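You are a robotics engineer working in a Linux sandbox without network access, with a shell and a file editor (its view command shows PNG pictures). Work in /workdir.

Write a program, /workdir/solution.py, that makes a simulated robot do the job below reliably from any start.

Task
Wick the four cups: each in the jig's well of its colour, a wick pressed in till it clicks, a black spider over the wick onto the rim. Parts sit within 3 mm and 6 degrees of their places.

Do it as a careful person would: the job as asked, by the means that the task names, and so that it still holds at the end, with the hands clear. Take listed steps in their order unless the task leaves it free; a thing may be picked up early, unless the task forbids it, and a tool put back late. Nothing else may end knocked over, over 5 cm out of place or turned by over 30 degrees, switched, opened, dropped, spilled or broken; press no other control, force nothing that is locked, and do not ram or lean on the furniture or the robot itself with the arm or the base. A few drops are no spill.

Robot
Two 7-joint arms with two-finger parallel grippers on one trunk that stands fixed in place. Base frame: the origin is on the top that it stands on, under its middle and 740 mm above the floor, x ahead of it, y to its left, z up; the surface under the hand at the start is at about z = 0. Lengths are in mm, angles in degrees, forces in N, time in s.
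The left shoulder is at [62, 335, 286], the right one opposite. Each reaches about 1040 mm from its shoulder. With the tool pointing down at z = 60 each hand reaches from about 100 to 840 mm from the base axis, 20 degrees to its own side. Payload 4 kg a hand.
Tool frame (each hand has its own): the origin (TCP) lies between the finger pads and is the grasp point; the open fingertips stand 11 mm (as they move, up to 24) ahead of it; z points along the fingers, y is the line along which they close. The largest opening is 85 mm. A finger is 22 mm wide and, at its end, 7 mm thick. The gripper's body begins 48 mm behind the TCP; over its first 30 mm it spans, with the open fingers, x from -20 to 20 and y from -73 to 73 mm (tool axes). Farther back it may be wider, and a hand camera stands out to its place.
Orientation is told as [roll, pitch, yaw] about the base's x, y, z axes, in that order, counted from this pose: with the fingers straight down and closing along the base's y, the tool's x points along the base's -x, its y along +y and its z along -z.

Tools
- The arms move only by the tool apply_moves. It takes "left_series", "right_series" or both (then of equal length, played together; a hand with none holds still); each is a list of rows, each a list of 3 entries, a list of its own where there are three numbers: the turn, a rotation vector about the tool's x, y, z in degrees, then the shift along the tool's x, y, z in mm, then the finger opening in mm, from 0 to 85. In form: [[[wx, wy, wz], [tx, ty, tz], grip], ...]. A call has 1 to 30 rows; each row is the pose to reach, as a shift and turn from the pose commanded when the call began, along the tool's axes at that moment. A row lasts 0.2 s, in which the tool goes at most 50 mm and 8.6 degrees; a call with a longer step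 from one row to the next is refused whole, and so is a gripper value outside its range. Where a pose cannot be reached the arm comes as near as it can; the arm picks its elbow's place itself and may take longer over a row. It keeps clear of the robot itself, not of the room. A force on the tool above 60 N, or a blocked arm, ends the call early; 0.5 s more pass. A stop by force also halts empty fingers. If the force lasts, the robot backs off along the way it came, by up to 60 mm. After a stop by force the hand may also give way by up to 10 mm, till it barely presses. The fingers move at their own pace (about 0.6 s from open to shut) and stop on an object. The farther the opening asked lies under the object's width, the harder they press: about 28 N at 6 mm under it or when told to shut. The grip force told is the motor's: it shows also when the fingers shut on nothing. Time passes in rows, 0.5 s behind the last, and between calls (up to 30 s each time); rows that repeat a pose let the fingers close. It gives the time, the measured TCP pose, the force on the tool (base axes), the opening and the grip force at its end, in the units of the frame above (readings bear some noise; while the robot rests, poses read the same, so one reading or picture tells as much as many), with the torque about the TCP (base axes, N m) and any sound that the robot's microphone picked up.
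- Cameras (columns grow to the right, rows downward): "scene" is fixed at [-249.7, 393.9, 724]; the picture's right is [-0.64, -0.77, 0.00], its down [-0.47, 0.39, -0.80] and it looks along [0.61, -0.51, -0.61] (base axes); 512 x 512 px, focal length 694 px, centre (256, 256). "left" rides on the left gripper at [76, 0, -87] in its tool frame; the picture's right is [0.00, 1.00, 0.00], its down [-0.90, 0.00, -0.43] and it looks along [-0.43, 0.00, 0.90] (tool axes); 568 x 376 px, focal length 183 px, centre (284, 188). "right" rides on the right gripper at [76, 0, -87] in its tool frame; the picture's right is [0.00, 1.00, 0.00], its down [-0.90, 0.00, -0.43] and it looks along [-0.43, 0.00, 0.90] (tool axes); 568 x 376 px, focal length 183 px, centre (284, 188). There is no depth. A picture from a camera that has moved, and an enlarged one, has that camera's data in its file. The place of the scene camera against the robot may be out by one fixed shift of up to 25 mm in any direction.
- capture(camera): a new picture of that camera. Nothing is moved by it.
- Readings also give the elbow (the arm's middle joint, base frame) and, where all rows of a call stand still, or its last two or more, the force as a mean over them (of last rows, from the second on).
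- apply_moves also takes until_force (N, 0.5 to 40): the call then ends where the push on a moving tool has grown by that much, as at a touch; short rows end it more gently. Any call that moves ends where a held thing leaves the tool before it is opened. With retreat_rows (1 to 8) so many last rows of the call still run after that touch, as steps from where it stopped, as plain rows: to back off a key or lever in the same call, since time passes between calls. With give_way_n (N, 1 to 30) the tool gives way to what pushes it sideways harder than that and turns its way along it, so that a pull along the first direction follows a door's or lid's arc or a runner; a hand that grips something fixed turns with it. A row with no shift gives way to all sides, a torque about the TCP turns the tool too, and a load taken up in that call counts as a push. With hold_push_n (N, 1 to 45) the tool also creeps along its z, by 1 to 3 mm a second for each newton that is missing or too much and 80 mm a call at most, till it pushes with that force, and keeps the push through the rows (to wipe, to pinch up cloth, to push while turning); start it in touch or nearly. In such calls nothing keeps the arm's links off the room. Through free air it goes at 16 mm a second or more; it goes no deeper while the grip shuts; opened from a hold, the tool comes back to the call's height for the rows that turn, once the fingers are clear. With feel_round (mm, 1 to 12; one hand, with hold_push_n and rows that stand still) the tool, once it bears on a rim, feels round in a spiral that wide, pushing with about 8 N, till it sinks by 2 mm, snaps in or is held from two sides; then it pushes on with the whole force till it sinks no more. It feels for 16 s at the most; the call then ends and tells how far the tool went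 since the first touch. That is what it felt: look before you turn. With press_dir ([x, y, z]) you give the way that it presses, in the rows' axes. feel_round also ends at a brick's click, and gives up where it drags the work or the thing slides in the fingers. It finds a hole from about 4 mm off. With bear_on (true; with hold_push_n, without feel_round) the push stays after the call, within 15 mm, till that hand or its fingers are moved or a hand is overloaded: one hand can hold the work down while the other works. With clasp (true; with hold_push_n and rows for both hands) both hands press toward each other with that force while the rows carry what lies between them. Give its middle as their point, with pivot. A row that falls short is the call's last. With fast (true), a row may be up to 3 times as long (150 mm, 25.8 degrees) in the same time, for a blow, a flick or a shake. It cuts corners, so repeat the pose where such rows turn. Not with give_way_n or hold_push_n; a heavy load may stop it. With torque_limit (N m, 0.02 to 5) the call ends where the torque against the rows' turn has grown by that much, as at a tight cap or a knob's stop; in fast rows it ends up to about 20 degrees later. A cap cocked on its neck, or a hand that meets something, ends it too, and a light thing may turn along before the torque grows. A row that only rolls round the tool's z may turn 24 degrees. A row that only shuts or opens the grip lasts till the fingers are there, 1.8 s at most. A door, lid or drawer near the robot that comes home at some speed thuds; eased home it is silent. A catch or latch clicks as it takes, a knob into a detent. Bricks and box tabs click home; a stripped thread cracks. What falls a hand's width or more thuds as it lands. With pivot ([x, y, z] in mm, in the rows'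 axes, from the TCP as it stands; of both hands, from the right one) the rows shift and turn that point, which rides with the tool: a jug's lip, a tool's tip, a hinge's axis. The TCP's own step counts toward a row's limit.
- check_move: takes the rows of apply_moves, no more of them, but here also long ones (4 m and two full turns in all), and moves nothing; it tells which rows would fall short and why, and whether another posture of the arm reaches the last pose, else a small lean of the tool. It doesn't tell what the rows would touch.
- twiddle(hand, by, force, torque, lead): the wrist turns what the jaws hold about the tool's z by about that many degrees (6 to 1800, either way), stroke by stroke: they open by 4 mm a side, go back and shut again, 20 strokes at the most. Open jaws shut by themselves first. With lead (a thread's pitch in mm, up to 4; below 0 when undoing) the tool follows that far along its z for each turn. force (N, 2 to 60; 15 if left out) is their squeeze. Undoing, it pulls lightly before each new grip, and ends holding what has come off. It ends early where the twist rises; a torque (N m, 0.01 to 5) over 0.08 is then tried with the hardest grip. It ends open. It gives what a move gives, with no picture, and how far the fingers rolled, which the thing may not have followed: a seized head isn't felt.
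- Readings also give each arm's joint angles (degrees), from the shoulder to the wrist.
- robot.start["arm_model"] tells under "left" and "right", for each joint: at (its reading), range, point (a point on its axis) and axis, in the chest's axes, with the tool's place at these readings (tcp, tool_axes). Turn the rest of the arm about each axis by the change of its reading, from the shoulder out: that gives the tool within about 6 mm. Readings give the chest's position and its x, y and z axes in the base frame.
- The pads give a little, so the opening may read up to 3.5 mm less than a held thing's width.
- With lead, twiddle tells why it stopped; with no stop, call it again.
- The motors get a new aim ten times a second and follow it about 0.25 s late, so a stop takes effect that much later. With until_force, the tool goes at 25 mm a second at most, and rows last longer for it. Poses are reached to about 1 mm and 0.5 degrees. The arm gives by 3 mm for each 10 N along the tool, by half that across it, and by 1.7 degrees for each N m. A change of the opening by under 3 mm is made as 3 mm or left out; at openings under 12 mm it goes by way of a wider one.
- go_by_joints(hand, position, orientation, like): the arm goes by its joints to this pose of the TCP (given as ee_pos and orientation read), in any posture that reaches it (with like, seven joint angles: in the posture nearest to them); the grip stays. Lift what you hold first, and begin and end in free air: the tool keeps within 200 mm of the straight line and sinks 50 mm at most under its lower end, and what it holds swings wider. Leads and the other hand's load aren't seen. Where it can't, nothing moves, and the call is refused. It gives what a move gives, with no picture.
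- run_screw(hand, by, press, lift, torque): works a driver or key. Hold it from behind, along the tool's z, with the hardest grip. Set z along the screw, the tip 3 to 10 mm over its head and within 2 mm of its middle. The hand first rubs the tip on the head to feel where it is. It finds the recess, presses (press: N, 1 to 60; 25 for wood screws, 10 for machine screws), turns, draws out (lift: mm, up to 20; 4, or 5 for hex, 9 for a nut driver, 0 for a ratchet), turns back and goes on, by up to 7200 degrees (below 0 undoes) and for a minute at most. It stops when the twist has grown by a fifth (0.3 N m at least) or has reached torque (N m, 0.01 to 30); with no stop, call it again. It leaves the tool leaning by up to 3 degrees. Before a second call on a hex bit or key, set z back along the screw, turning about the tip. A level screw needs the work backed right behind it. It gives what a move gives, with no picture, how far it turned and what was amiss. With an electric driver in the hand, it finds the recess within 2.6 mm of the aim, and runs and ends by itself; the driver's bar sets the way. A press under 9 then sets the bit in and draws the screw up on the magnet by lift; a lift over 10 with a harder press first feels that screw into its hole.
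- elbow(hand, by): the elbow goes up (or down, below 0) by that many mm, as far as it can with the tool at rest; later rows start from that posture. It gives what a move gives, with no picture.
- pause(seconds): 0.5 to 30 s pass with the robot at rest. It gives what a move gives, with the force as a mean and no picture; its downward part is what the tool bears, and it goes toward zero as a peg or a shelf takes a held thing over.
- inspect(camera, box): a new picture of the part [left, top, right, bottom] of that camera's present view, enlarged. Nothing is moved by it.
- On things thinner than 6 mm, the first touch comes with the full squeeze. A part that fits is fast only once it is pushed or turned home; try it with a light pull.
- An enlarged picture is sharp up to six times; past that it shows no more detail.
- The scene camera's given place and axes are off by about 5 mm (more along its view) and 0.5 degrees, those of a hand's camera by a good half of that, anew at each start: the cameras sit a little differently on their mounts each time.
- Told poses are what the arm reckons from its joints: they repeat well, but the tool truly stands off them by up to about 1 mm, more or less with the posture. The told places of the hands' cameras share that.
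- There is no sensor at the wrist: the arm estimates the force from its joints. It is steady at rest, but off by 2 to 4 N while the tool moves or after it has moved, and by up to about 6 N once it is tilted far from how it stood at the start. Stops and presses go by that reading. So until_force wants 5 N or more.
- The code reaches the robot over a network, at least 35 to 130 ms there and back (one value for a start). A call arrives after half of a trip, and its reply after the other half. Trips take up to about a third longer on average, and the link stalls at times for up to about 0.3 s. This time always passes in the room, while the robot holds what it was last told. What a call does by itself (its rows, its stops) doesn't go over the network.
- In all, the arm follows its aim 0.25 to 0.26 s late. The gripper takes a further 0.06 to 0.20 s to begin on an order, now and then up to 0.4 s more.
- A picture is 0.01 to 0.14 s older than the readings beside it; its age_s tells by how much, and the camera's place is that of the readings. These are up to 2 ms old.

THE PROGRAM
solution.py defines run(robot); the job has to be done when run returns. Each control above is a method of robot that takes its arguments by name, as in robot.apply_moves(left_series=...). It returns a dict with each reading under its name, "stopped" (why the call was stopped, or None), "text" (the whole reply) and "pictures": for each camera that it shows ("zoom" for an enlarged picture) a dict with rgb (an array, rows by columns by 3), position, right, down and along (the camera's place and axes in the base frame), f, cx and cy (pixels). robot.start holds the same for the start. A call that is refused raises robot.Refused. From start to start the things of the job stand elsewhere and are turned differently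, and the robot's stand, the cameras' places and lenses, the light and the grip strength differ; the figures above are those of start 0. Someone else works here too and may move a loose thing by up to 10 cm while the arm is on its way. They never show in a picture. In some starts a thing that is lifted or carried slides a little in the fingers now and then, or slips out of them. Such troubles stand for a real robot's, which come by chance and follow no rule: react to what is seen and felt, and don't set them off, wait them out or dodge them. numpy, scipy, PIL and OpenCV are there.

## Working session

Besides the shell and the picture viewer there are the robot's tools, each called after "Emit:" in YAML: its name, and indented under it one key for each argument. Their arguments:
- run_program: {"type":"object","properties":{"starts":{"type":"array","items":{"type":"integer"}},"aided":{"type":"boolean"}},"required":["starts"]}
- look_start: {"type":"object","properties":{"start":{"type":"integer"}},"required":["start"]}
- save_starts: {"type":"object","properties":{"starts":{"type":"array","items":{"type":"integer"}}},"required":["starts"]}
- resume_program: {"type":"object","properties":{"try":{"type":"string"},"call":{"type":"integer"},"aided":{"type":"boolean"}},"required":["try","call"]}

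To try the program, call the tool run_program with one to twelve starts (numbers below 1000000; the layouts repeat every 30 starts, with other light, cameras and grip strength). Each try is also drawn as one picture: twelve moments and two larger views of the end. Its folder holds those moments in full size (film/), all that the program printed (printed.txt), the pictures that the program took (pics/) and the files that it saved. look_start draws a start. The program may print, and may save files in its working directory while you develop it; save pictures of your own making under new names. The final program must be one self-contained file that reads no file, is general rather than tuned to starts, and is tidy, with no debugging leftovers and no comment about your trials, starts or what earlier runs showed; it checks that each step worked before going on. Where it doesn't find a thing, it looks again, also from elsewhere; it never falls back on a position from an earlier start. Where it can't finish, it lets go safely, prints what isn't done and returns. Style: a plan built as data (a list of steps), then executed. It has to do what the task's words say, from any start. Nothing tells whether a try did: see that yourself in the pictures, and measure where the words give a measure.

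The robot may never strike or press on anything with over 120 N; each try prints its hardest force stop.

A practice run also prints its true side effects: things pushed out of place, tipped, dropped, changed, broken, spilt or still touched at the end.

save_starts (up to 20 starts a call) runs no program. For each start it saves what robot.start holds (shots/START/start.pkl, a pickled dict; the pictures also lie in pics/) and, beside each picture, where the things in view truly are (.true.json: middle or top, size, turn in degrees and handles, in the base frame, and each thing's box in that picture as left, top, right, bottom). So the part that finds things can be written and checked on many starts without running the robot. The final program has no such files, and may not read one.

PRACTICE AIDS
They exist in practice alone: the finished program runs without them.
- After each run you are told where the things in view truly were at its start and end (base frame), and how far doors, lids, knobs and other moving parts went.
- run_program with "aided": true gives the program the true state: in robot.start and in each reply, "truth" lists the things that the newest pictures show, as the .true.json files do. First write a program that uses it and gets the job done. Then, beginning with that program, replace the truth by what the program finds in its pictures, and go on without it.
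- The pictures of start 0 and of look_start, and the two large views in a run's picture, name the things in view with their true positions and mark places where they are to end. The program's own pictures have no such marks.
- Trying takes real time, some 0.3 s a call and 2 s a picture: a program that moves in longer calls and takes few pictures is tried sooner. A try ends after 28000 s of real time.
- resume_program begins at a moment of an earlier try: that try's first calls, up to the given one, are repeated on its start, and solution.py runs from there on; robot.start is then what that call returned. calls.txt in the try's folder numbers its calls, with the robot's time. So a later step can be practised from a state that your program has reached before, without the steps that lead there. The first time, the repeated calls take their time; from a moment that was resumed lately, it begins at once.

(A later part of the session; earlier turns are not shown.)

```bash
cd /workdir; cat dev/src/10_head.py dev/src/20_motion.py
```

```text
"""Wick four candle cups: cups into their wells, wicks clicked in, spiders onto the rims.

Lengths are in mm, angles in degrees, forces in N; places are in the robot's base frame.
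A tool attitude is told as a heading (the way its camera side faces) and a tilt (about the
line along which the fingers close, the camera side going down).
"""
from dataclasses import dataclass, field, replace
from functools import lru_cache
from itertools import permutations, product

import cv2
import numpy as np
from scipy import ndimage, optimize
from scipy.spatial.transform import Rotation

# The jig, in its own frame: x along the row of wells, y away from the labels.
JIG_HALF = (162.0, 52.0)
JIG_TOP = 32.0
WELL_X = (-117.0, -39.0, 39.0, 117.0)
WELL_Y = 8.0
WELL_FLOOR = 14.0
LABEL_Y = -38.0
LABEL_HALF = (22.0, 9.0)

# The parts; heights count from a part's foot.
BOARD_TOP = 8.0
BOARD_HALVES = ((90.0, 90.0), (110.0, 100.0))
CUP_RADIUS, CUP_HEIGHT = 26.0, 60.0
WICK_RADIUS, WICK_HEIGHT = 10.0, 92.0
SPIDER_RADIUS, SPIDER_HEIGHT = 30.0, 25.0
RIM = WELL_FLOOR + CUP_HEIGHT
WICK_SEAT = 19.0
SPIDER_SEAT = RIM - 7.0

# The leaflet leans back on its stand.
LEAFLET_HALF, LEAFLET_TOP, LEAFLET_LEAN = 210.0, 265.0, 0.5

# The work takes up the boards and at least this area; farther from it than the margins there may be walls.
LEAST_WORK_AREA = np.array([[150.0, -335.0, 0.0], [395.0, 335.0, 0.0]])
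MARGIN_AHEAD, MARGIN_ASIDE = 255.0, 215.0

# The robot.
UPPER_ARM, FOREARM, WRIST = 420.8, 314.5, 309.5
SHOULDER = {"left": np.array([62.0, 335.0, 286.0]), "right": np.array([62.0, -335.0, 286.0])}
PARKING = {"left": np.array([330.0, 420.0, 330.0]), "right": np.array([330.0, -420.0, 330.0])}
OTHER = {"left": "right", "right": "left"}
ELBOW_SPACE = 105.0 * np.array([[1, 0, 0], [0, 1, 0], [-1, 0, 0], [0, -1, 0]])
FINGERS_DOWN = np.diag([-1.0, 1.0, -1.0])
UP = np.array([0.0, 0.0, 1.0])

# Heights: of a hand that surveys the table, of empty fingers on their way, and of a carried part's foot.
HIGH, FREE_AIR, CARRY_HEIGHT = 330.0, 130.0, 30.0

# How awkward a pose has to be for it to be worth setting a part down on the way.
DETOUR = 60.0


class Setback(Exception):
    """A step did not work out; it may be tried anew."""


def wrap(angle, period=360.0):
    return (angle + period / 2) % period - period / 2


def along(angle):
    """Level unit vector(s) of a heading."""
    angle = np.radians(angle)
    return np.stack([np.cos(angle), np.sin(angle), np.zeros_like(angle)], -1)


def bearing(vector):
    return float(np.degrees(np.arctan2(vector[1], vector[0])))


def turn(rotvec):
    return Rotation.from_rotvec(rotvec, degrees=True).as_matrix()


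def spin(angle):
    return turn([0.0, 0.0, angle])


def attitude(heading, tilt=0.0):
    return spin(heading - 180.0) @ turn([0.0, -tilt, 0.0]) @ FINGERS_DOWN


def angle_between(a, b):
    """Of two unit vectors."""
    return float(np.degrees(np.arccos(np.clip(a @ b, -1.0, 1.0))))


def apart(a, b):
    """Level distance between two places."""
    return float(np.hypot(a[0] - b[0], a[1] - b[1]))


@dataclass
class Pose:
    """A place and axes (the columns of R)."""
    p: np.ndarray
    R: np.ndarray = field(default_factory=lambda: np.eye(3))

    def __matmul__(self, other):
        return Pose(self.p + self.R @ other.p, self.R @ other.R)

    def inverse(self):
        return Pose(-self.R.T @ self.p, self.R.T)

    def points(self, local):
        return np.asarray(local, float) @ self.R.T + self.p

    def shifted(self, by):
        return Pose(self.p + by, self.R)

    def at_height(self, z):
        return Pose(np.array([self.p[0], self.p[1], z]), self.R)

    def offset_to(self, other):
        """Turn and shift, along this pose's axes, that lead to the other pose."""
        return (Rotation.from_matrix(self.R.T @ other.R).as_rotvec(degrees=True),
                self.R.T @ (other.p - self.p))

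    @property
    def yaw(self):
        return bearing(self.R[:, 0])

    @property
    def lean(self):
        return angle_between(self.R[:, 2], UP)


def upright(x, y, z, yaw=0.0):
    return Pose(np.array([x, y, z], float), spin(yaw))


# ---------------------------------------------------------------- reach and clearance

def fingertip(opening):
    """How far the fingertips stand ahead of the TCP."""
    return min(24.0, np.sqrt(57.15 ** 2 - (opening / 2 - 4.9) ** 2) - 32.0)


def to_wrist(side, pose):
    return pose.p - WRIST * pose.R[:, 2] - SHOULDER[side]


def least_height(side, pose):
    """How high the tool has to be for the wrist to keep its distance from the shoulder."""
    x, y, z = to_wrist(side, pose)
    lack = 264.0 ** 2 - x ** 2 - y ** 2
    return pose.p[2] - z + np.sqrt(lack) if lack > 0 else -np.inf


def posture(side, pose):
    """The joint angles with which an arm reaches a pose with its elbow up, and where the elbow then is."""
    span, mirror = to_wrist(side, pose), np.sign(SHOULDER[side][1])
    ahead, across = span / np.linalg.norm(span), along(bearing(span) + 90.0)
    reach = np.clip(np.linalg.norm(span), UPPER_ARM - FOREARM + 1.0, UPPER_ARM + FOREARM - 1.0)
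    part = (reach ** 2 + UPPER_ARM ** 2 - FOREARM ** 2) / (2 * reach)
    upper = part * ahead + np.sqrt(UPPER_ARM ** 2 - part ** 2) * np.cross(ahead, across)
    fore = (reach * ahead - upper) / FOREARM
    hinge = np.cross(fore, pose.R[:, 2])
    joints = [-mirror * bearing(span), bearing((upper[2], upper @ along(bearing(span)))), 0.0,
              angle_between(upper / UPPER_ARM, fore),
              mirror * bearing((across @ hinge, np.cross(across, hinge) @ fore)),
              angle_between(fore, pose.R[:, 2]),
              -mirror * bearing((-hinge @ pose.R[:, 1], hinge @ pose.R[:, 0]))]
    return joints, SHOULDER[side] + upper


def strain(side, pose, room=None):
    """How awkward a pose is for an arm; infinite if it is out of reach, or too near the robot or a wall."""
    span = to_wrist(side, pose)
    reach, radius = np.linalg.norm(span), np.hypot(span[0], span[1])
    gap = min(apart(point, place) - girth for point in (pose.p, SHOULDER[side] + span)
              for place, girth in ((SHOULDER[OTHER[side]], 155.0), (PARKING[OTHER[side]], 155.0), ((0.0, 0.0), 110.0)))
    if np.hypot(radius, max(span[2], 0.0)) < 258.0 or reach > 715.0 or gap < 0.0:
        return np.inf
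    (*_, twist, bend, roll), elbow = posture(side, pose)
    if not 12.0 < bend < 110.0 or abs(twist) > 100.0 or abs(roll) > 160.0:
        return np.inf
    if room and room.ground(elbow + ELBOW_SPACE).max() > elbow[2]:
        return np.inf
    excesses = (270.0 - reach, 0.3 * (reach - 670.0), 0.2 * (200.0 - radius), 0.3 * (30.0 - gap),
                22.0 - bend, bend - 100.0, abs(roll) - 125.0)
    return sum(max(0.0, excess) for excess in excesses) + (twist / 30.0) ** 2 + (roll / 50.0) ** 2


def block(x, y, z, step=8.0):
    """Points that fill a box given by its three ranges."""
    axes = [np.linspace(lo, hi, int(np.ceil((hi - lo) / step)) + 1) for lo, hi in (x, y, z)]
    return np.stack(np.meshgrid(*axes), -1).reshape(-1, 3)


def disc(radius):
    return cv2.getStructuringElement(cv2.MORPH_ELLIPSE, (2 * int(radius) + 1,) * 2)


@lru_cache(maxsize=None)
def hand_points(opening):
    """Points in the tool frame that outline the fingers, the gripper, its camera and the wrist."""
    tip, inner = fingertip(opening), opening / 2
    finger = np.vstack([block((-11, 11), (inner, inner + 7), (tip - 8, tip)),
                        block((-8, 8), (inner + 7, inner + 14), (tip - 38, tip - 10)),
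                        block((-14, 14), (inner + 10, inner + 31), (tip - 70, tip - 45), 10)])
    return np.vstack([finger, finger * [1, -1, 1],
                      block((-20, 20), (-62, 62), (-78, -48), 14),
                      block((58, 94), (-16, 16), (-105, -69), 12),
                      block((-45, 85), (-48, 48), (-190, -130), 33),
                      block((-40, 40), (-40, 40), (-350, -230), 40)])


class Room:
    """A map of how high things stand on the table, drawn from convex solids and the floors of hollows."""
    CELL, CORNER, SIZE = 2.0, np.array([-200.0, -1000.0]), np.array([600, 1000])

    def __init__(self, solids, hollows=()):
        self.maps = {0: np.zeros(self.SIZE[::-1], np.float32)}
        for solid in sorted(solids, key=lambda solid: solid[:, 2].max()) + list(hollows):
            cv2.fillConvexPoly(self.maps[0], cv2.convexHull(self.cells(solid)), float(solid[:, 2].max()))

    def cells(self, points):
        return np.clip(np.rint((points[..., :2] - self.CORNER) / self.CELL), 0, self.SIZE - 1).astype(np.int32)

    def ground(self, points, margin=0):
        """The height of the highest thing within a margin of each point; for a margin below 0, of the lowest."""
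        if margin not in self.maps:
            spread = cv2.dilate if margin > 0 else cv2.erode
            self.maps[margin] = spread(self.maps[0], disc(abs(margin) / self.CELL))
        cells = self.cells(points)
        return self.maps[margin][cells[..., 1], cells[..., 0]]

    def rise(self, points, margin, level=0.0):
        """How far the points must go up to clear, by a margin, all that stands above a level."""
        ground = self.ground(points, margin)
        return float(np.max(np.where(ground > level, ground + margin, -np.inf) - points[:, 2]))


# ---------------------------------------------------------------- moving

def subdivide(path, step, angle_step=7.5):
    """Poses along path(0..1), close enough together to be rows of a move."""
    for count in range(1, 400):
        poses = [path(k / count) for k in range(count + 1)]
        steps = [a.offset_to(b) for a, b in zip(poses, poses[1:])]
        if all(np.linalg.norm(w) <= angle_step and np.linalg.norm(t) <= step for w, t in steps):
            break
    return poses[1:]


def line(start, end, step=40.0):
    w, _ = start.offset_to(end)
    return subdivide(lambda s: Pose(start.p + s * (end.p - start.p), start.R @ turn(s * w)), step)


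class Arm:
    """One arm: its readings, the pose it was last told, and its ways of moving."""

    def __init__(self, robot, side):
        self.robot, self.side = robot, side
        self.heard = []
        self.note(robot.start)
        self.aim = self.pose
        self.opening = 85.0     # as last told
        self.holds = None       # a part, with its pose in the tool frame
        self.release = 85.0     # the opening that lets go of it
        self.camera = Camera(self)

    @property
    def grips(self):
        """Whether the fingers are closed on the part that they should hold."""
        return self.holds is not None and self.holds.kind.squeeze + 1.5 < self.width < self.holds.kind.width + 3.0

    @property
    def load(self):
        """The held part, with its pose in the base frame."""
        return replace(self.holds, pose=self.pose @ self.holds.pose)

    def note(self, reply):
        def read(name):
            return np.array(reply[f"{self.side}_{name}"], float)
        R = Rotation.from_euler("xyz", read("orientation"), degrees=True).as_matrix()
        self.pose = Pose(read("ee_pos"), R @ FINGERS_DOWN)
        self.force, self.width = read("force"), float(read("width"))
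        self.stopped = reply["stopped"]
        if reply.get("heard"):
            self.heard.append(str(reply["heard"]))

    def follow(self, poses, **options):
        """Pass through the poses; tells whether the last one was reached."""
        for first in range(0, len(poses), 30):
            part = poses[first:first + 30]
            rows = [[w.tolist(), t.tolist(), self.opening]
                    for w, t in (self.aim.offset_to(pose) for pose in part)]
            reply = self.robot.apply_moves(**{f"{self.side}_series": rows}, **options)
            self.note(reply)
            self.aim = part[-1]
            fell_short = any("out of reach" in key for key in reply)
            if self.stopped or fell_short:
                self.aim = self.pose
                return False
        return True

    def pass_through(self, poses):
        if not self.follow(poses):
            raise Setback(f"the {self.side} hand: {self.stopped or 'out of reach'}")

    def go(self, pose, step=35.0):
        """Go straight to a pose through free air."""
        if max(np.linalg.norm(part) for part in self.aim.offset_to(pose)) > 0.05:
            self.pass_through(line(self.aim, pose, step))

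    def rest(self):
        self.note(self.robot.pause(seconds=0.5))

    def settle(self, pose):
        """Go to a pose and take out the error that the readings show."""
        self.go(pose, step=20.0)
        for _ in range(2):
            self.rest()
            error = pose.p - self.pose.p
            if np.linalg.norm(error) < 0.4:
                break
            self.go(self.aim.shifted(error))

    def feel(self, shift, force=7.0):
        """Move slowly by a shift until the hand meets something; tells whether it ended early."""
        return not self.follow(line(self.aim, self.aim.shifted(shift), 5.0), until_force=force)

    def grip(self, opening):
        self.opening = float(opening)
        self.follow([self.aim])

    def outward(self, place):
        return bearing(np.asarray(place) - SHOULDER[self.side])

    def polar(self, pose):
        """The wrist's distance and bearing from the shoulder, and the tool's height and attitude."""
        span = to_wrist(self.side, pose)
        heading = bearing(pose.R[:, 1]) + 90.0
        tilt = np.degrees(np.arctan2(-pose.R[2, 0], -pose.R[2, 2]))
        return np.array([np.hypot(span[0], span[1]), bearing(span), pose.p[2],
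                         wrap(heading - bearing(span)), tilt])

    def arc(self, start, end, step=35.0):
        """A way round the shoulder on which the wrist never rolls through its limit."""
        a, b = self.polar(start), self.polar(end)

        def plain(q):
            R = attitude(q[1] + q[3], q[4])
            return Pose(SHOULDER[self.side] + q[0] * along(q[1]) + WRIST * R[:, 2], R).at_height(q[2])
        rests = [plain(a).offset_to(start), plain(b).offset_to(end)]

        def path(s):
            w, t = ((1 - s) * u + s * v for u, v in zip(*rests))
            return plain(a + s * (b - a)) @ Pose(t, turn(w))
        return subdivide(path, step)

    def manages(self, start, end):
        """Whether the way from one pose to another lies within reach."""
        way = self.arc(start.shifted(UP * 50.0), end.shifted(UP * 50.0), 60.0)
        return all(strain(self.side, pose.at_height(max(pose.p[2], least_height(self.side, pose)))) < np.inf
                   for pose in way)

    def hop(self, pose):
        """Go a short way through free air by the joints, which keeps the elbow from wandering."""
        orientation = Rotation.from_matrix(pose.R @ FINGERS_DOWN).as_euler("xyz", degrees=True)
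        try:
            self.note(self.robot.go_by_joints(hand=self.side, position=pose.p.tolist(),
                                              orientation=orientation.tolist(), like=posture(self.side, pose)[0]))
        except self.robot.Refused as refusal:
            raise Setback(f"the {self.side} hand: {refusal}") from None
        self.aim = self.pose if self.stopped else pose
        if self.stopped:
            raise Setback(f"the {self.side} hand: {self.stopped}")

    def heights(self, way, points, floor, margin, room):
        """How high the tool has to be at each pose of a way for its points to clear a floor and the room."""
        def height(pose):
            placed = pose.points(points)
            return max(pose.p[2] + max(room.rise(placed, margin), floor - placed[:, 2].min()),
                       least_height(self.side, pose))
        return np.array([height(pose) for pose in way])

    def travel(self, goal, room):
        """Take the empty hand to a pose, over whatever stands in the way."""
        way = [self.aim] + self.arc(self.aim, goal)
        needed = ndimage.maximum_filter1d(self.heights(way, hand_points(self.opening), FREE_AIR, 20, room), 7)
        way = [pose.at_height(max(pose.p[2], z)) for pose, z in zip(way, needed)]
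        self.go(way[0])
        if abs(self.width - self.opening) > 2.5:
            self.grip(self.opening)
        for pose in way[:0:-3][::-1]:
            self.hop(pose)
        self.go(goal)

    def carry(self, target, room):
        """Bring the held part into a target pose, slowly and low over whatever stands in the way."""
        goal, slide, step = target @ self.holds.pose.inverse(), self.holds.kind.slide, 16.0
        way = [self.aim] + self.arc(self.aim, goal, step)
        points = np.vstack([hand_points(self.opening), self.holds.corners + UP * slide])
        needed = np.maximum(self.heights(way, points, CARRY_HEIGHT - slide, 12, room), min(self.aim.p[2], goal.p[2]))
        needed[[0, -1]] = np.maximum(needed[[0, -1]], [self.aim.p[2], goal.p[2]])
        rows_apart = np.abs(np.subtract.outer(np.arange(len(way)), np.arange(len(way))))
        heights = np.max(needed - 0.8 * step * np.maximum(rows_apart - 1, 0), axis=1)
        way = [pose.at_height(z) for pose, z in zip(way, heights)]
        self.go(way[0], step)
        self.pass_through(way[1:])
        self.go(goal, step)

    def park(self, room):
        """Go to the parking place; if the way there is barred, straight up and then by the joints."""
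        parking, self.opening = Pose(PARKING[self.side], attitude(0.0)), 85.0
        try:
            self.travel(parking, room)
        except Setback:
            self.follow(line(self.aim, self.aim.at_height(HIGH)))
            self.hop(parking)
```

```bash
cd /workdir; cat dev/src/50_job.py
```

```text
# ---------------------------------------------------------------- the job

SCAN_RADIUS, HUNT_RADIUS = 190.0, 150.0
SURVEY_POSES = ((330.0, 60.0, 0.0), (380.0, 0.0, 35.0), (280.0, 120.0, 60.0), (420.0, 150.0, 10.0))
ATTEMPTS, ROUNDS = 6, 3


class Job:
    """The two arms at the table: how they look for parts and how they handle them."""

    def __init__(self, robot):
        self.arms = {side: Arm(robot, side) for side in SHOULDER}
        self.busy = self.arms["right"]
        self.table = Table()
        self.first_side = 0.0

    # ---- getting about

    def use(self, arm):
        """Give the table to one arm."""
        if arm is not self.busy:
            self.busy.park(self.table.hurdles())
        self.busy = arm
        return arm

    def nearest_arms(self, point):
        return sorted(self.arms.values(),
                      key=lambda arm: apart(point, SHOULDER[arm.side]) - 100.0 * (arm is self.busy))

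    def overlook(self, point, distance, swing=0.0, side=None, arms=None):
        """Bring a camera over a point; gives its arm, or None if no arm gets there."""
        for arm in arms or self.nearest_arms(point):
            arm.opening = 85.0
            pose = lookout(arm, self.table.room(), point, distance, swing, side)
            if pose:
                try:
                    self.use(arm).travel(pose, self.table.hurdles())
                    return arm
                except Setback as setback:
                    print(f"While looking about: {setback}.")
                    self.recover()
        return None

    # ---- looking

    def survey(self, arm):
        """Find the jig, the leaflet and the boards, and learn how the arm's camera sits."""
        table, outward = self.table, np.sign(SHOULDER[arm.side][1])
        for x, y, heading in SURVEY_POSES:
            arm.opening = 85.0
            self.use(arm).travel(Pose(np.array([x, outward * y, HIGH]), attitude(-outward * heading, -8.0)),
                                 table.hurdles())
            view = arm.camera.look()
            table.leaflet = table.leaflet or find_leaflet(view, (520.0, 0.0))
            close = arm.camera.look(box((50, 500), (-280, 280), (JIG_TOP,)), solids_of(table.seated()))
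            sighting = find_jig(close, (280.0, 0.0))
            if sighting and self.calibrate(arm, sighting):
                view.eye = view.told @ arm.camera.mount
                table.boards = max(table.boards, find_boards(view, (300.0, 0.0), 560.0), key=len)
                return

    def calibrate(self, arm, first):
        """Look at the jig from three sides; tells whether the views agree on it and on its labels."""
        rough, sightings = upright(*first.pose.p[:2], 0.0, first.pose.yaw), [first]
        for swing in (-65.0, 0.0, 65.0):
            if self.overlook(rough.p + UP * JIG_TOP, 270.0, swing, arms=[arm]):
                view = arm.camera.look(rough.points(JIG_SOLID), solids_of(self.table.seated()))
                sightings.append(fit(JIG, rough, [view], freedom(7, 7, 7, 0.6, 0.6, 1.2)))
        sightings = [sighting for sighting in sightings if sighting.support > 0.5]
        if len(sightings) < 3:
            return False
        mount, jig, miss = true_mount(sightings)
        colours, mismatch = read_labels([view for sighting in sightings for view, *_ in sighting.matches], jig)
        if miss > 0.9 or mismatch > 0.28:
            return False
        arm.camera.mount, self.table.jig, self.table.wells = mount, jig, dict(zip(colours, WELL_X))
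        return True

    def scan(self, place, kind):
        """Look over an area from above and note anew which parts of a kind stand in it."""
        table, centre = self.table, np.array([place[0], place[1], BOARD_TOP])
        arm = self.overlook(centre, 330.0)
        if arm is None:
            return
        blinds, rests = ROBOT_SOLIDS + table.leaflet_solids() + solids_of(table.seated()), table.rests()
        view, found = arm.camera.look(ring(SCAN_RADIUS - 20.0, 30.0, *centre[:2]), blinds), []
        for rough in standing_parts(kind, view, centre, SCAN_RADIUS):
            ray = rough.middle - view.eye.p
            guess = rough.pose.shifted(ray / ray[2] * (rests.ground(rough.middle) - rough.level))
            leeway = freedom(3, 3, 1.5, yaw=4.0 if kind.period else 0.0)
            found.append(recognise(kind, [arm.camera.look(rough.surroundings(12.0), blinds)], guess, leeway))
        table.note_standing(kind, distinct(found), centre)

    def search(self, place, kind, radius, distance, strictness):
        """The unknown parts of a kind that show around a place, in views from four new sides."""
        table, centre, views = self.table, np.array([place[0], place[1], max(place[2], 20.0)]), []
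        self.first_side = (self.first_side + 34.0) % 90.0
        for side in self.first_side + np.arange(0.0, 360.0, 90.0):
            arm = self.overlook(centre, distance, side=side)
            if arm:
                span = ring(max(radius - 10.0, kind.height), centre[2] + 10.0, *centre[:2])
                views.append(arm.camera.look(span, ROBOT_SOLIDS + table.leaflet_solids()))
        if len(views) < 2:
            return []
        return fallen_parts(kind, views, centre, radius, table.rests(), table.loose + table.seated(), strictness)

    def hunt(self, place, kind):
        """Look for missing parts around a place, however they lie: first from afar, then from close by."""
        table, sure, doubtful = self.table, [], []
        for spot in [part.middle for part in self.search(place, kind, HUNT_RADIUS, 290.0, 0.6)[:3]] + [place]:
            for part in self.search(spot, kind, 45.0, 220.0, 0.8)[:1] if table.missing(kind) else ():
                (sure if part.support > kind.support else doubtful).append(part)
                table.loose += [part] if part in sure else []
        if not sure:
            table.give_a_try(doubtful)

    def find(self, step, thorough):
        """The loose parts for a step: looked for where they were last seen, then all over the table."""
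        table, looks = self.table, (self.scan, self.hunt)
        centre = table.lost_at.get(step.kind, table.jig.p)
        for (kind, place), look in product(table.lost_at.items(), reversed(looks) if thorough else looks):
            if table.missing(kind):
                look(place, kind)
        table.lost_at = {}
        centre = next((part.middle for part in table.parts_for(step)), centre)
        for look, place in [*product(looks, [centre]), *product(looks, table.areas(centre))]:
            look(place, step.kind)
            if table.parts_for(step):
                break
        return table.parts_for(step)

    # ---- taking a part

    def plan(self, part, *choices):
        """A move that brings a part to a target, or None; later choices count only if the earlier are awkward."""
        room, ways, move = self.table.room(part), {}, None
        for targets, arm in product(choices, self.nearest_arms(part.middle)):
            if move and move.cost < DETOUR:
                break
            if arm not in ways:
                ways[arm] = ways_to_take(arm, part, room)[:300]
            move = plan_move(part, ways[arm], targets, room, move)
        return move

    def measure(self, arm, part, slack):
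        """Fit a part anew in a close picture; it may have been moved since it was last seen."""
        leeway = (slack if part.stands_free else 0.4) * freedom(4, 4, 3, 2, 2, 5.0 if part.kind.period else 0.0)
        view = arm.camera.look(part.surroundings(10.0))
        seen = match(part.kind, [view], part.pose, leeway, Pose(part.middle, part.pose.R))
        if seen is None and part.stands_free:
            raise Setback(f"the {part.kind.name} is no longer where it was")
        if seen and part.colour and not part.lies and cup_colour([view], seen.pose) not in (None, part.colour):
            raise Setback(f"that cup is not {part.colour}")
        part.pose = (seen or part).pose

    def take(self, part, move):
        """Close in on a part, measuring it twice on the way, and grip it."""
        arm, kind = self.use(move.arm), part.kind
        arm.opening = move.opening

        def grasp(height=0.0):
            pose = (part.pose if part.pose.lean > 3.0 else upright(*part.pose.p, part.pose.yaw)) @ move.held.inverse()
            return pose.shifted(way_up(pose) * height)
        arm.travel(grasp(60.0), self.table.hurdles())
        self.table.lose(part)
        self.measure(arm, part, 1.0)
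        arm.settle(grasp(45.0))
        for _ in range(3):
            if not arm.feel(way_up(arm.aim) * (grasp(-2.5 * part.lies).p[2] - arm.aim.p[2])):
                break
        if arm.pose.p[2] > grasp().p[2] + 3.0:
            raise Setback(f"the fingers met something beside the {kind.name}")
        self.measure(arm, part, 0.5)
        goal = grasp(part.lies * max(0.0, arm.pose.p[2] + 0.4 - grasp().p[2]))
        if part.lies or np.linalg.norm(goal.p - arm.pose.p) > 1.0:
            arm.settle(goal)
        arm.grip(kind.squeeze)
        arm.holds, arm.release = Part(kind, goal.inverse() @ grasp() @ move.held, part.colour), move.opening
        if not arm.grips:
            raise Setback(f"the fingers closed on {arm.width:.0f} mm, not on the {kind.name}")

    def measure_in_hand(self, arm):
        """See how the part sits between the fingers now; it may have slid, or swung about the pinch."""
        part, kind = arm.load, arm.holds.kind
        axis, across = part.pose.R[:, 2], arm.pose.R[:, 1]
        pinch = arm.pose.points(UP * (fingertip(kind.width) - kind.finger_depth))
        frame = Pose(pinch, np.column_stack([np.cross(across, axis), across, axis]))
        leeway = freedom(1.5, 0.7, 3.0, 0.7, 2.0, 6.0 if kind.period else 0.0)
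        far = [nudged(part.pose.shifted(-slide * axis), frame, freedom(pitch=swing))
               for slide, swing in product((0.0, 10.0, 20.0, -10.0), range(-36, 37, 12))]
        for guesses, slack, margin in (([part.pose], 1.0, 10.0), ([part.pose], 3.0, 15.0), (far, 2.0, 40.0)):
            view = arm.camera.look(part.surroundings(margin))
            in_view = min(0.25, 0.6 * view.outline(kind.shape, part.pose)[2])
            seen = distinct(match(kind, [view], guess, slack * leeway, frame, in_view=in_view) for guess in guesses)
            if seen and seen[0].support > kind.support + 0.05 and arm.grips:
                arm.holds.pose = arm.pose.inverse() @ seen[0].pose
                return
        raise Setback(f"the {kind.name} does not sit in the fingers as it should")

    # ---- putting it down

    def placing(self, arm, target):
        """The tool's pose that stands the held part on a target, with the least turn."""
        part = arm.load
        turning = wrap(target.yaw - part.pose.yaw, part.kind.period) if part.kind.period else 0.0
        return upright(*target.p, part.pose.yaw + turning) @ arm.holds.pose.inverse()

    def line_up(self, arm, target, height):
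        """Hold the part upright at a height over a target, if the hand has room to go down there."""
        pose = self.placing(arm, target)
        if crowding(pose, arm.release, self.table.room()) == np.inf:
            raise Setback(f"there is no room to put the {arm.holds.kind.name} down as it is held")
        arm.settle(pose.shifted(UP * height))

    def lower(self, arm, level):
        """Feel down till the held part bears on something; gives how far its foot is above the level."""
        for _ in range(5):
            before = arm.load.pose.p[2] - level
            arm.feel(-UP * (before + 4.0))
            above = arm.load.pose.p[2] - level
            if above < 1.8 or before - above < 1.0:
                break
        return above

    def let_go(self, arm):
        """Open the fingers and rise clear; the part is then to be looked for there."""
        self.table.lose(arm.load)
        arm.go(arm.aim.at_height(arm.pose.p[2]))
        arm.grip(arm.release)
        arm.holds = None
        arm.go(arm.aim.shifted(way_up(arm.aim) * 65.0), 20.0)

    def set_down(self, arm, target):
        """Put the held part on a free spot."""
        arm.carry(target.shifted(UP * CARRY_HEIGHT), self.table.hurdles())
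        if target.lean < 1.0:
            self.measure_in_hand(arm)
            self.line_up(arm, target, 15.0)
        self.lower(arm, target.p[2])
        self.let_go(arm)

    def aim_at(self, arm, step):
        """The seat as it shows from here: the well for a cup, the cup for the rest."""
        table, seat = self.table, self.table.seat(step)
        if step.kind is CUP:
            view = arm.camera.look(ring(95.0, JIG_TOP, *seat.p[:2]), solids_of([arm.load] + table.seated()))
            sighting = fit(JIG, table.jig, [view], freedom(2.5, 2.5, 0.5, yaw=0.8), Pose(seat.p))
            if sighting.support < 0.45:
                raise Setback("the jig is not where it was")
            table.jig = sighting.pose.at_height(0.0)
            return table.seat(step)
        cup = Part(CUP, table.seat(Step(CUP, step.colour)))
        seen = match(CUP, [arm.camera.look(cup.surroundings(8.0), arm.load.solids)], cup.pose, freedom(2.5, 2.5, 1.0))
        if seen is None:
            raise Setback(f"the {step.colour} cup does not show in its well")
        return upright(*seen.pose.p[:2], seat.p[2], seat.yaw)

    def press(self, arm):
        """Push the wick down, a little at a time; tells whether it clicked."""
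        arm.rest()
        idle, start = arm.force[2], arm.pose.p[2]
        while not any("snap" in sound or "click" in sound for sound in arm.heard):
            if arm.force[2] - idle > 40.0 or arm.aim.p[2] < start - 24.0 or arm.pose.p[2] < start - 8.0:
                return False
            arm.go(arm.aim.shifted(-UP * 2.0))
        return True

    def straighten(self, arm, seat):
        """A spider may roll between the fingers on its way down: ease it up, turn it back and lower it again."""
        self.measure_in_hand(arm)
        if abs(wrap(arm.load.pose.yaw - seat.yaw, SPIDER.period)) > 2.0:
            arm.go(arm.pose.shifted(UP * 3.0))
            arm.go(self.placing(arm, seat.shifted(UP * 3.0)))
            self.lower(arm, seat.p[2])

    def insert(self, arm, step):
        """Line the held part up with its seat and push it home; if it catches, try a little to each side."""
        kind = step.kind
        for aside in [np.zeros(3), *1.2 * along(arm.pose.yaw + np.array([180.0, 60.0, -60.0]))]:
            self.measure_in_hand(arm)
            seat = self.aim_at(arm, step).shifted(aside)
            self.line_up(arm, seat, kind.hover - 5.0 - kind.seat)
            arm.heard = []
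            above = self.lower(arm, seat.p[2])
            if not arm.grips:
                break
            if self.press(arm) if kind is WICK and above < 5.0 else above < 2.5:
                if kind is SPIDER:
                    self.straighten(arm, seat)
                return
            arm.go(self.placing(arm, seat.at_height(kind.hover)), 10.0)
        raise Setback(f"the {kind.name} does not go home")

    def verify(self, step):
        """Check that a cup or a spider sits in its seat: from here and, failing that, from two other sides."""
        table, kind, seat, part = self.table, step.kind, self.table.seat(step), None
        for swing in (None, 50.0, -50.0):
            arm = self.busy if swing is None else self.overlook(seat.p + UP * 20.0, 230.0, swing)
            if arm:
                view = arm.camera.look(Part(kind, seat).surroundings(10.0), solids_of(table.seated(step.colour)))
                part = recognise(kind, [view], seat, freedom(3, 3, 3, 2, 2, 8.0 if kind.period else 0.0)) or part
            if part and table.is_home(step, part):
                return
        if part:
            table.loose.append(part)
        table.lost_at[kind] = seat.p
        raise Setback(f"the {kind.name} does not sit right")

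    # ---- the steps

    def put(self, step, parts):
        """Carry out a step; a part that lies, is hard to reach or is in the way goes to a free spot first."""
        table, seat = self.table, self.table.seat(step)
        for part in table.in_the_way(step) or parts:
            if part in parts and step.kind is not WICK and table.is_home(step, part):
                table.loose.remove(part)
                table.done.append(step)
                return
            yaws = np.arange(0.0, 360.0, step.kind.period or 15.0) if part in parts and not part.lies else ()
            direct = [(0.0, seat @ upright(0.0, 0.0, 0.0, yaw)) for yaw in yaws]
            move = (self.plan(part, direct, table.free_spots(part))
                    or self.plan(part, table.free_spots(part, keep_lying=True)))
            if move:
                break
        else:
            table.lose(part)
            raise Setback(f"no hand can get at the {part.kind.name}")
        self.take(part, move)
        if apart(move.target.p, seat.p) > 1.0:
            self.set_down(move.arm, move.target)
            return
        move.arm.carry(move.target.at_height(step.kind.hover), table.hurdles())
        self.insert(move.arm, step)
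        self.let_go(move.arm)
        if step.kind is not WICK:
            self.verify(step)
        del table.lost_at[step.kind]
        table.done.append(step)

    def put_back(self, arm):
        """Bring a held part over a free spot, upright if that can be done."""
        part, way = arm.load, [Move(arm, arm.release, arm.holds.pose)]
        for keep_lying in (False, True):
            move = plan_move(part, way, self.table.free_spots(part, keep_lying), self.table.room())
            if move:
                arm.carry(move.target.shifted(UP * CARRY_HEIGHT), self.table.hurdles())
                return

    def recover(self):
        """After a setback: set down what is still held, open the fingers, rise and leave the table."""
        arm = self.busy
        arm.rest()
        arm.aim = arm.pose
        for needed, action in ((lambda: arm.grips, lambda: self.put_back(arm)),
                               (lambda: arm.grips, lambda: self.lower(arm, arm.load.pose.p[2] - arm.load.level)),
                               (lambda: arm.holds, lambda: self.let_go(arm))):
            try:
                if needed():
                    action()
            except Setback as setback:
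                print(f"While letting go: {setback}.")
        arm.follow(line(arm.aim, arm.aim.at_height(max(arm.aim.p[2], FREE_AIR + 25.0))))
        arm.park(self.table.hurdles())

    def carry_out(self, step):
        """Try a step till it is done, or till there is no part for it or no attempt left."""
        for attempt in range(ATTEMPTS):
            if not self.table.is_due(step):
                return
            try:
                parts = self.find(step, thorough=attempt > 1)
                if not parts:
                    print(f"Cannot find {step}.")
                    return
                self.put(step, parts)
            except Setback as setback:
                print(f"With {step}: {setback}.")
                self.recover()

    def review(self):
        """Look at every well once more; a cup or a spider on top that does not sit right is to be put again."""
        for step in {step.colour: step for step in self.table.done}.values():
            try:
                if step.kind is not WICK and self.overlook(self.table.seat(step).p + UP * 20.0, 230.0):
                    self.verify(step)
            except Setback as setback:
                print(f"With {step}: {setback}.")
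                self.table.done.remove(step)

    def take_stock(self):
        """Let each arm find the jig and look over the boards on its side."""
        self.table.doubted = []
        for arm in (self.arms["right"], self.arms["left"]):
            self.survey(arm)
            side = np.sign(SHOULDER[arm.side][1])
            places = [board.mean(0) for board in self.table.boards if board.mean(0)[1] * side > 0]
            for place, kind in product(places or [(300.0, 300.0 * side)], KINDS) if self.table.jig else ():
                if self.table.missing(kind):
                    self.scan(place, kind)
        if self.table.jig is None:
            raise Setback("the jig is nowhere to be seen")

    def withdraw(self):
        """Let go of anything that is still held and take the hand away from the table."""
        try:
            self.recover()
        except (Setback, self.busy.robot.Refused) as trouble:
            print(f"While withdrawing: {trouble}.")


def make_plan(table):
    """All cups, the nearest to the jig first; then the wicks and the spiders, the farthest well first."""
    stock = np.mean([part.middle for part in table.loose if part.kind is not CUP] or [table.jig.p], axis=0)

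    def cup_distance(colour):
        return min((apart(part.middle, table.jig.p) for part in table.loose if part.colour == colour), default=np.inf)
    far_first = sorted(table.wells, key=lambda colour: -apart(table.seat(Step(CUP, colour)).p, stock))
    return ([Step(CUP, colour) for colour in sorted(table.wells, key=cup_distance)]
            + [Step(kind, colour) for kind in (WICK, SPIDER) for colour in far_first])


def run(robot):
    job = Job(robot)
    plan = [Step(kind, colour) for kind in KINDS for colour in LABEL_TINT]
    try:
        for arm in job.arms.values():
            arm.go(arm.aim.at_height(max(arm.aim.p[2], HIGH + 10.0)))
            arm.park(job.table.hurdles())
        for _ in range(ROUNDS):
            job.take_stock()
            plan = make_plan(job.table)
            for step in plan:
                job.carry_out(step)
            job.review()
            if all(step in job.table.done for step in plan):
                break
    except (Setback, robot.Refused) as trouble:
        print(f"Cannot go on: {trouble}.")
    job.withdraw()
    for step in plan:
        if step not in job.table.done:
            print(f"Not done: {step}.")
```

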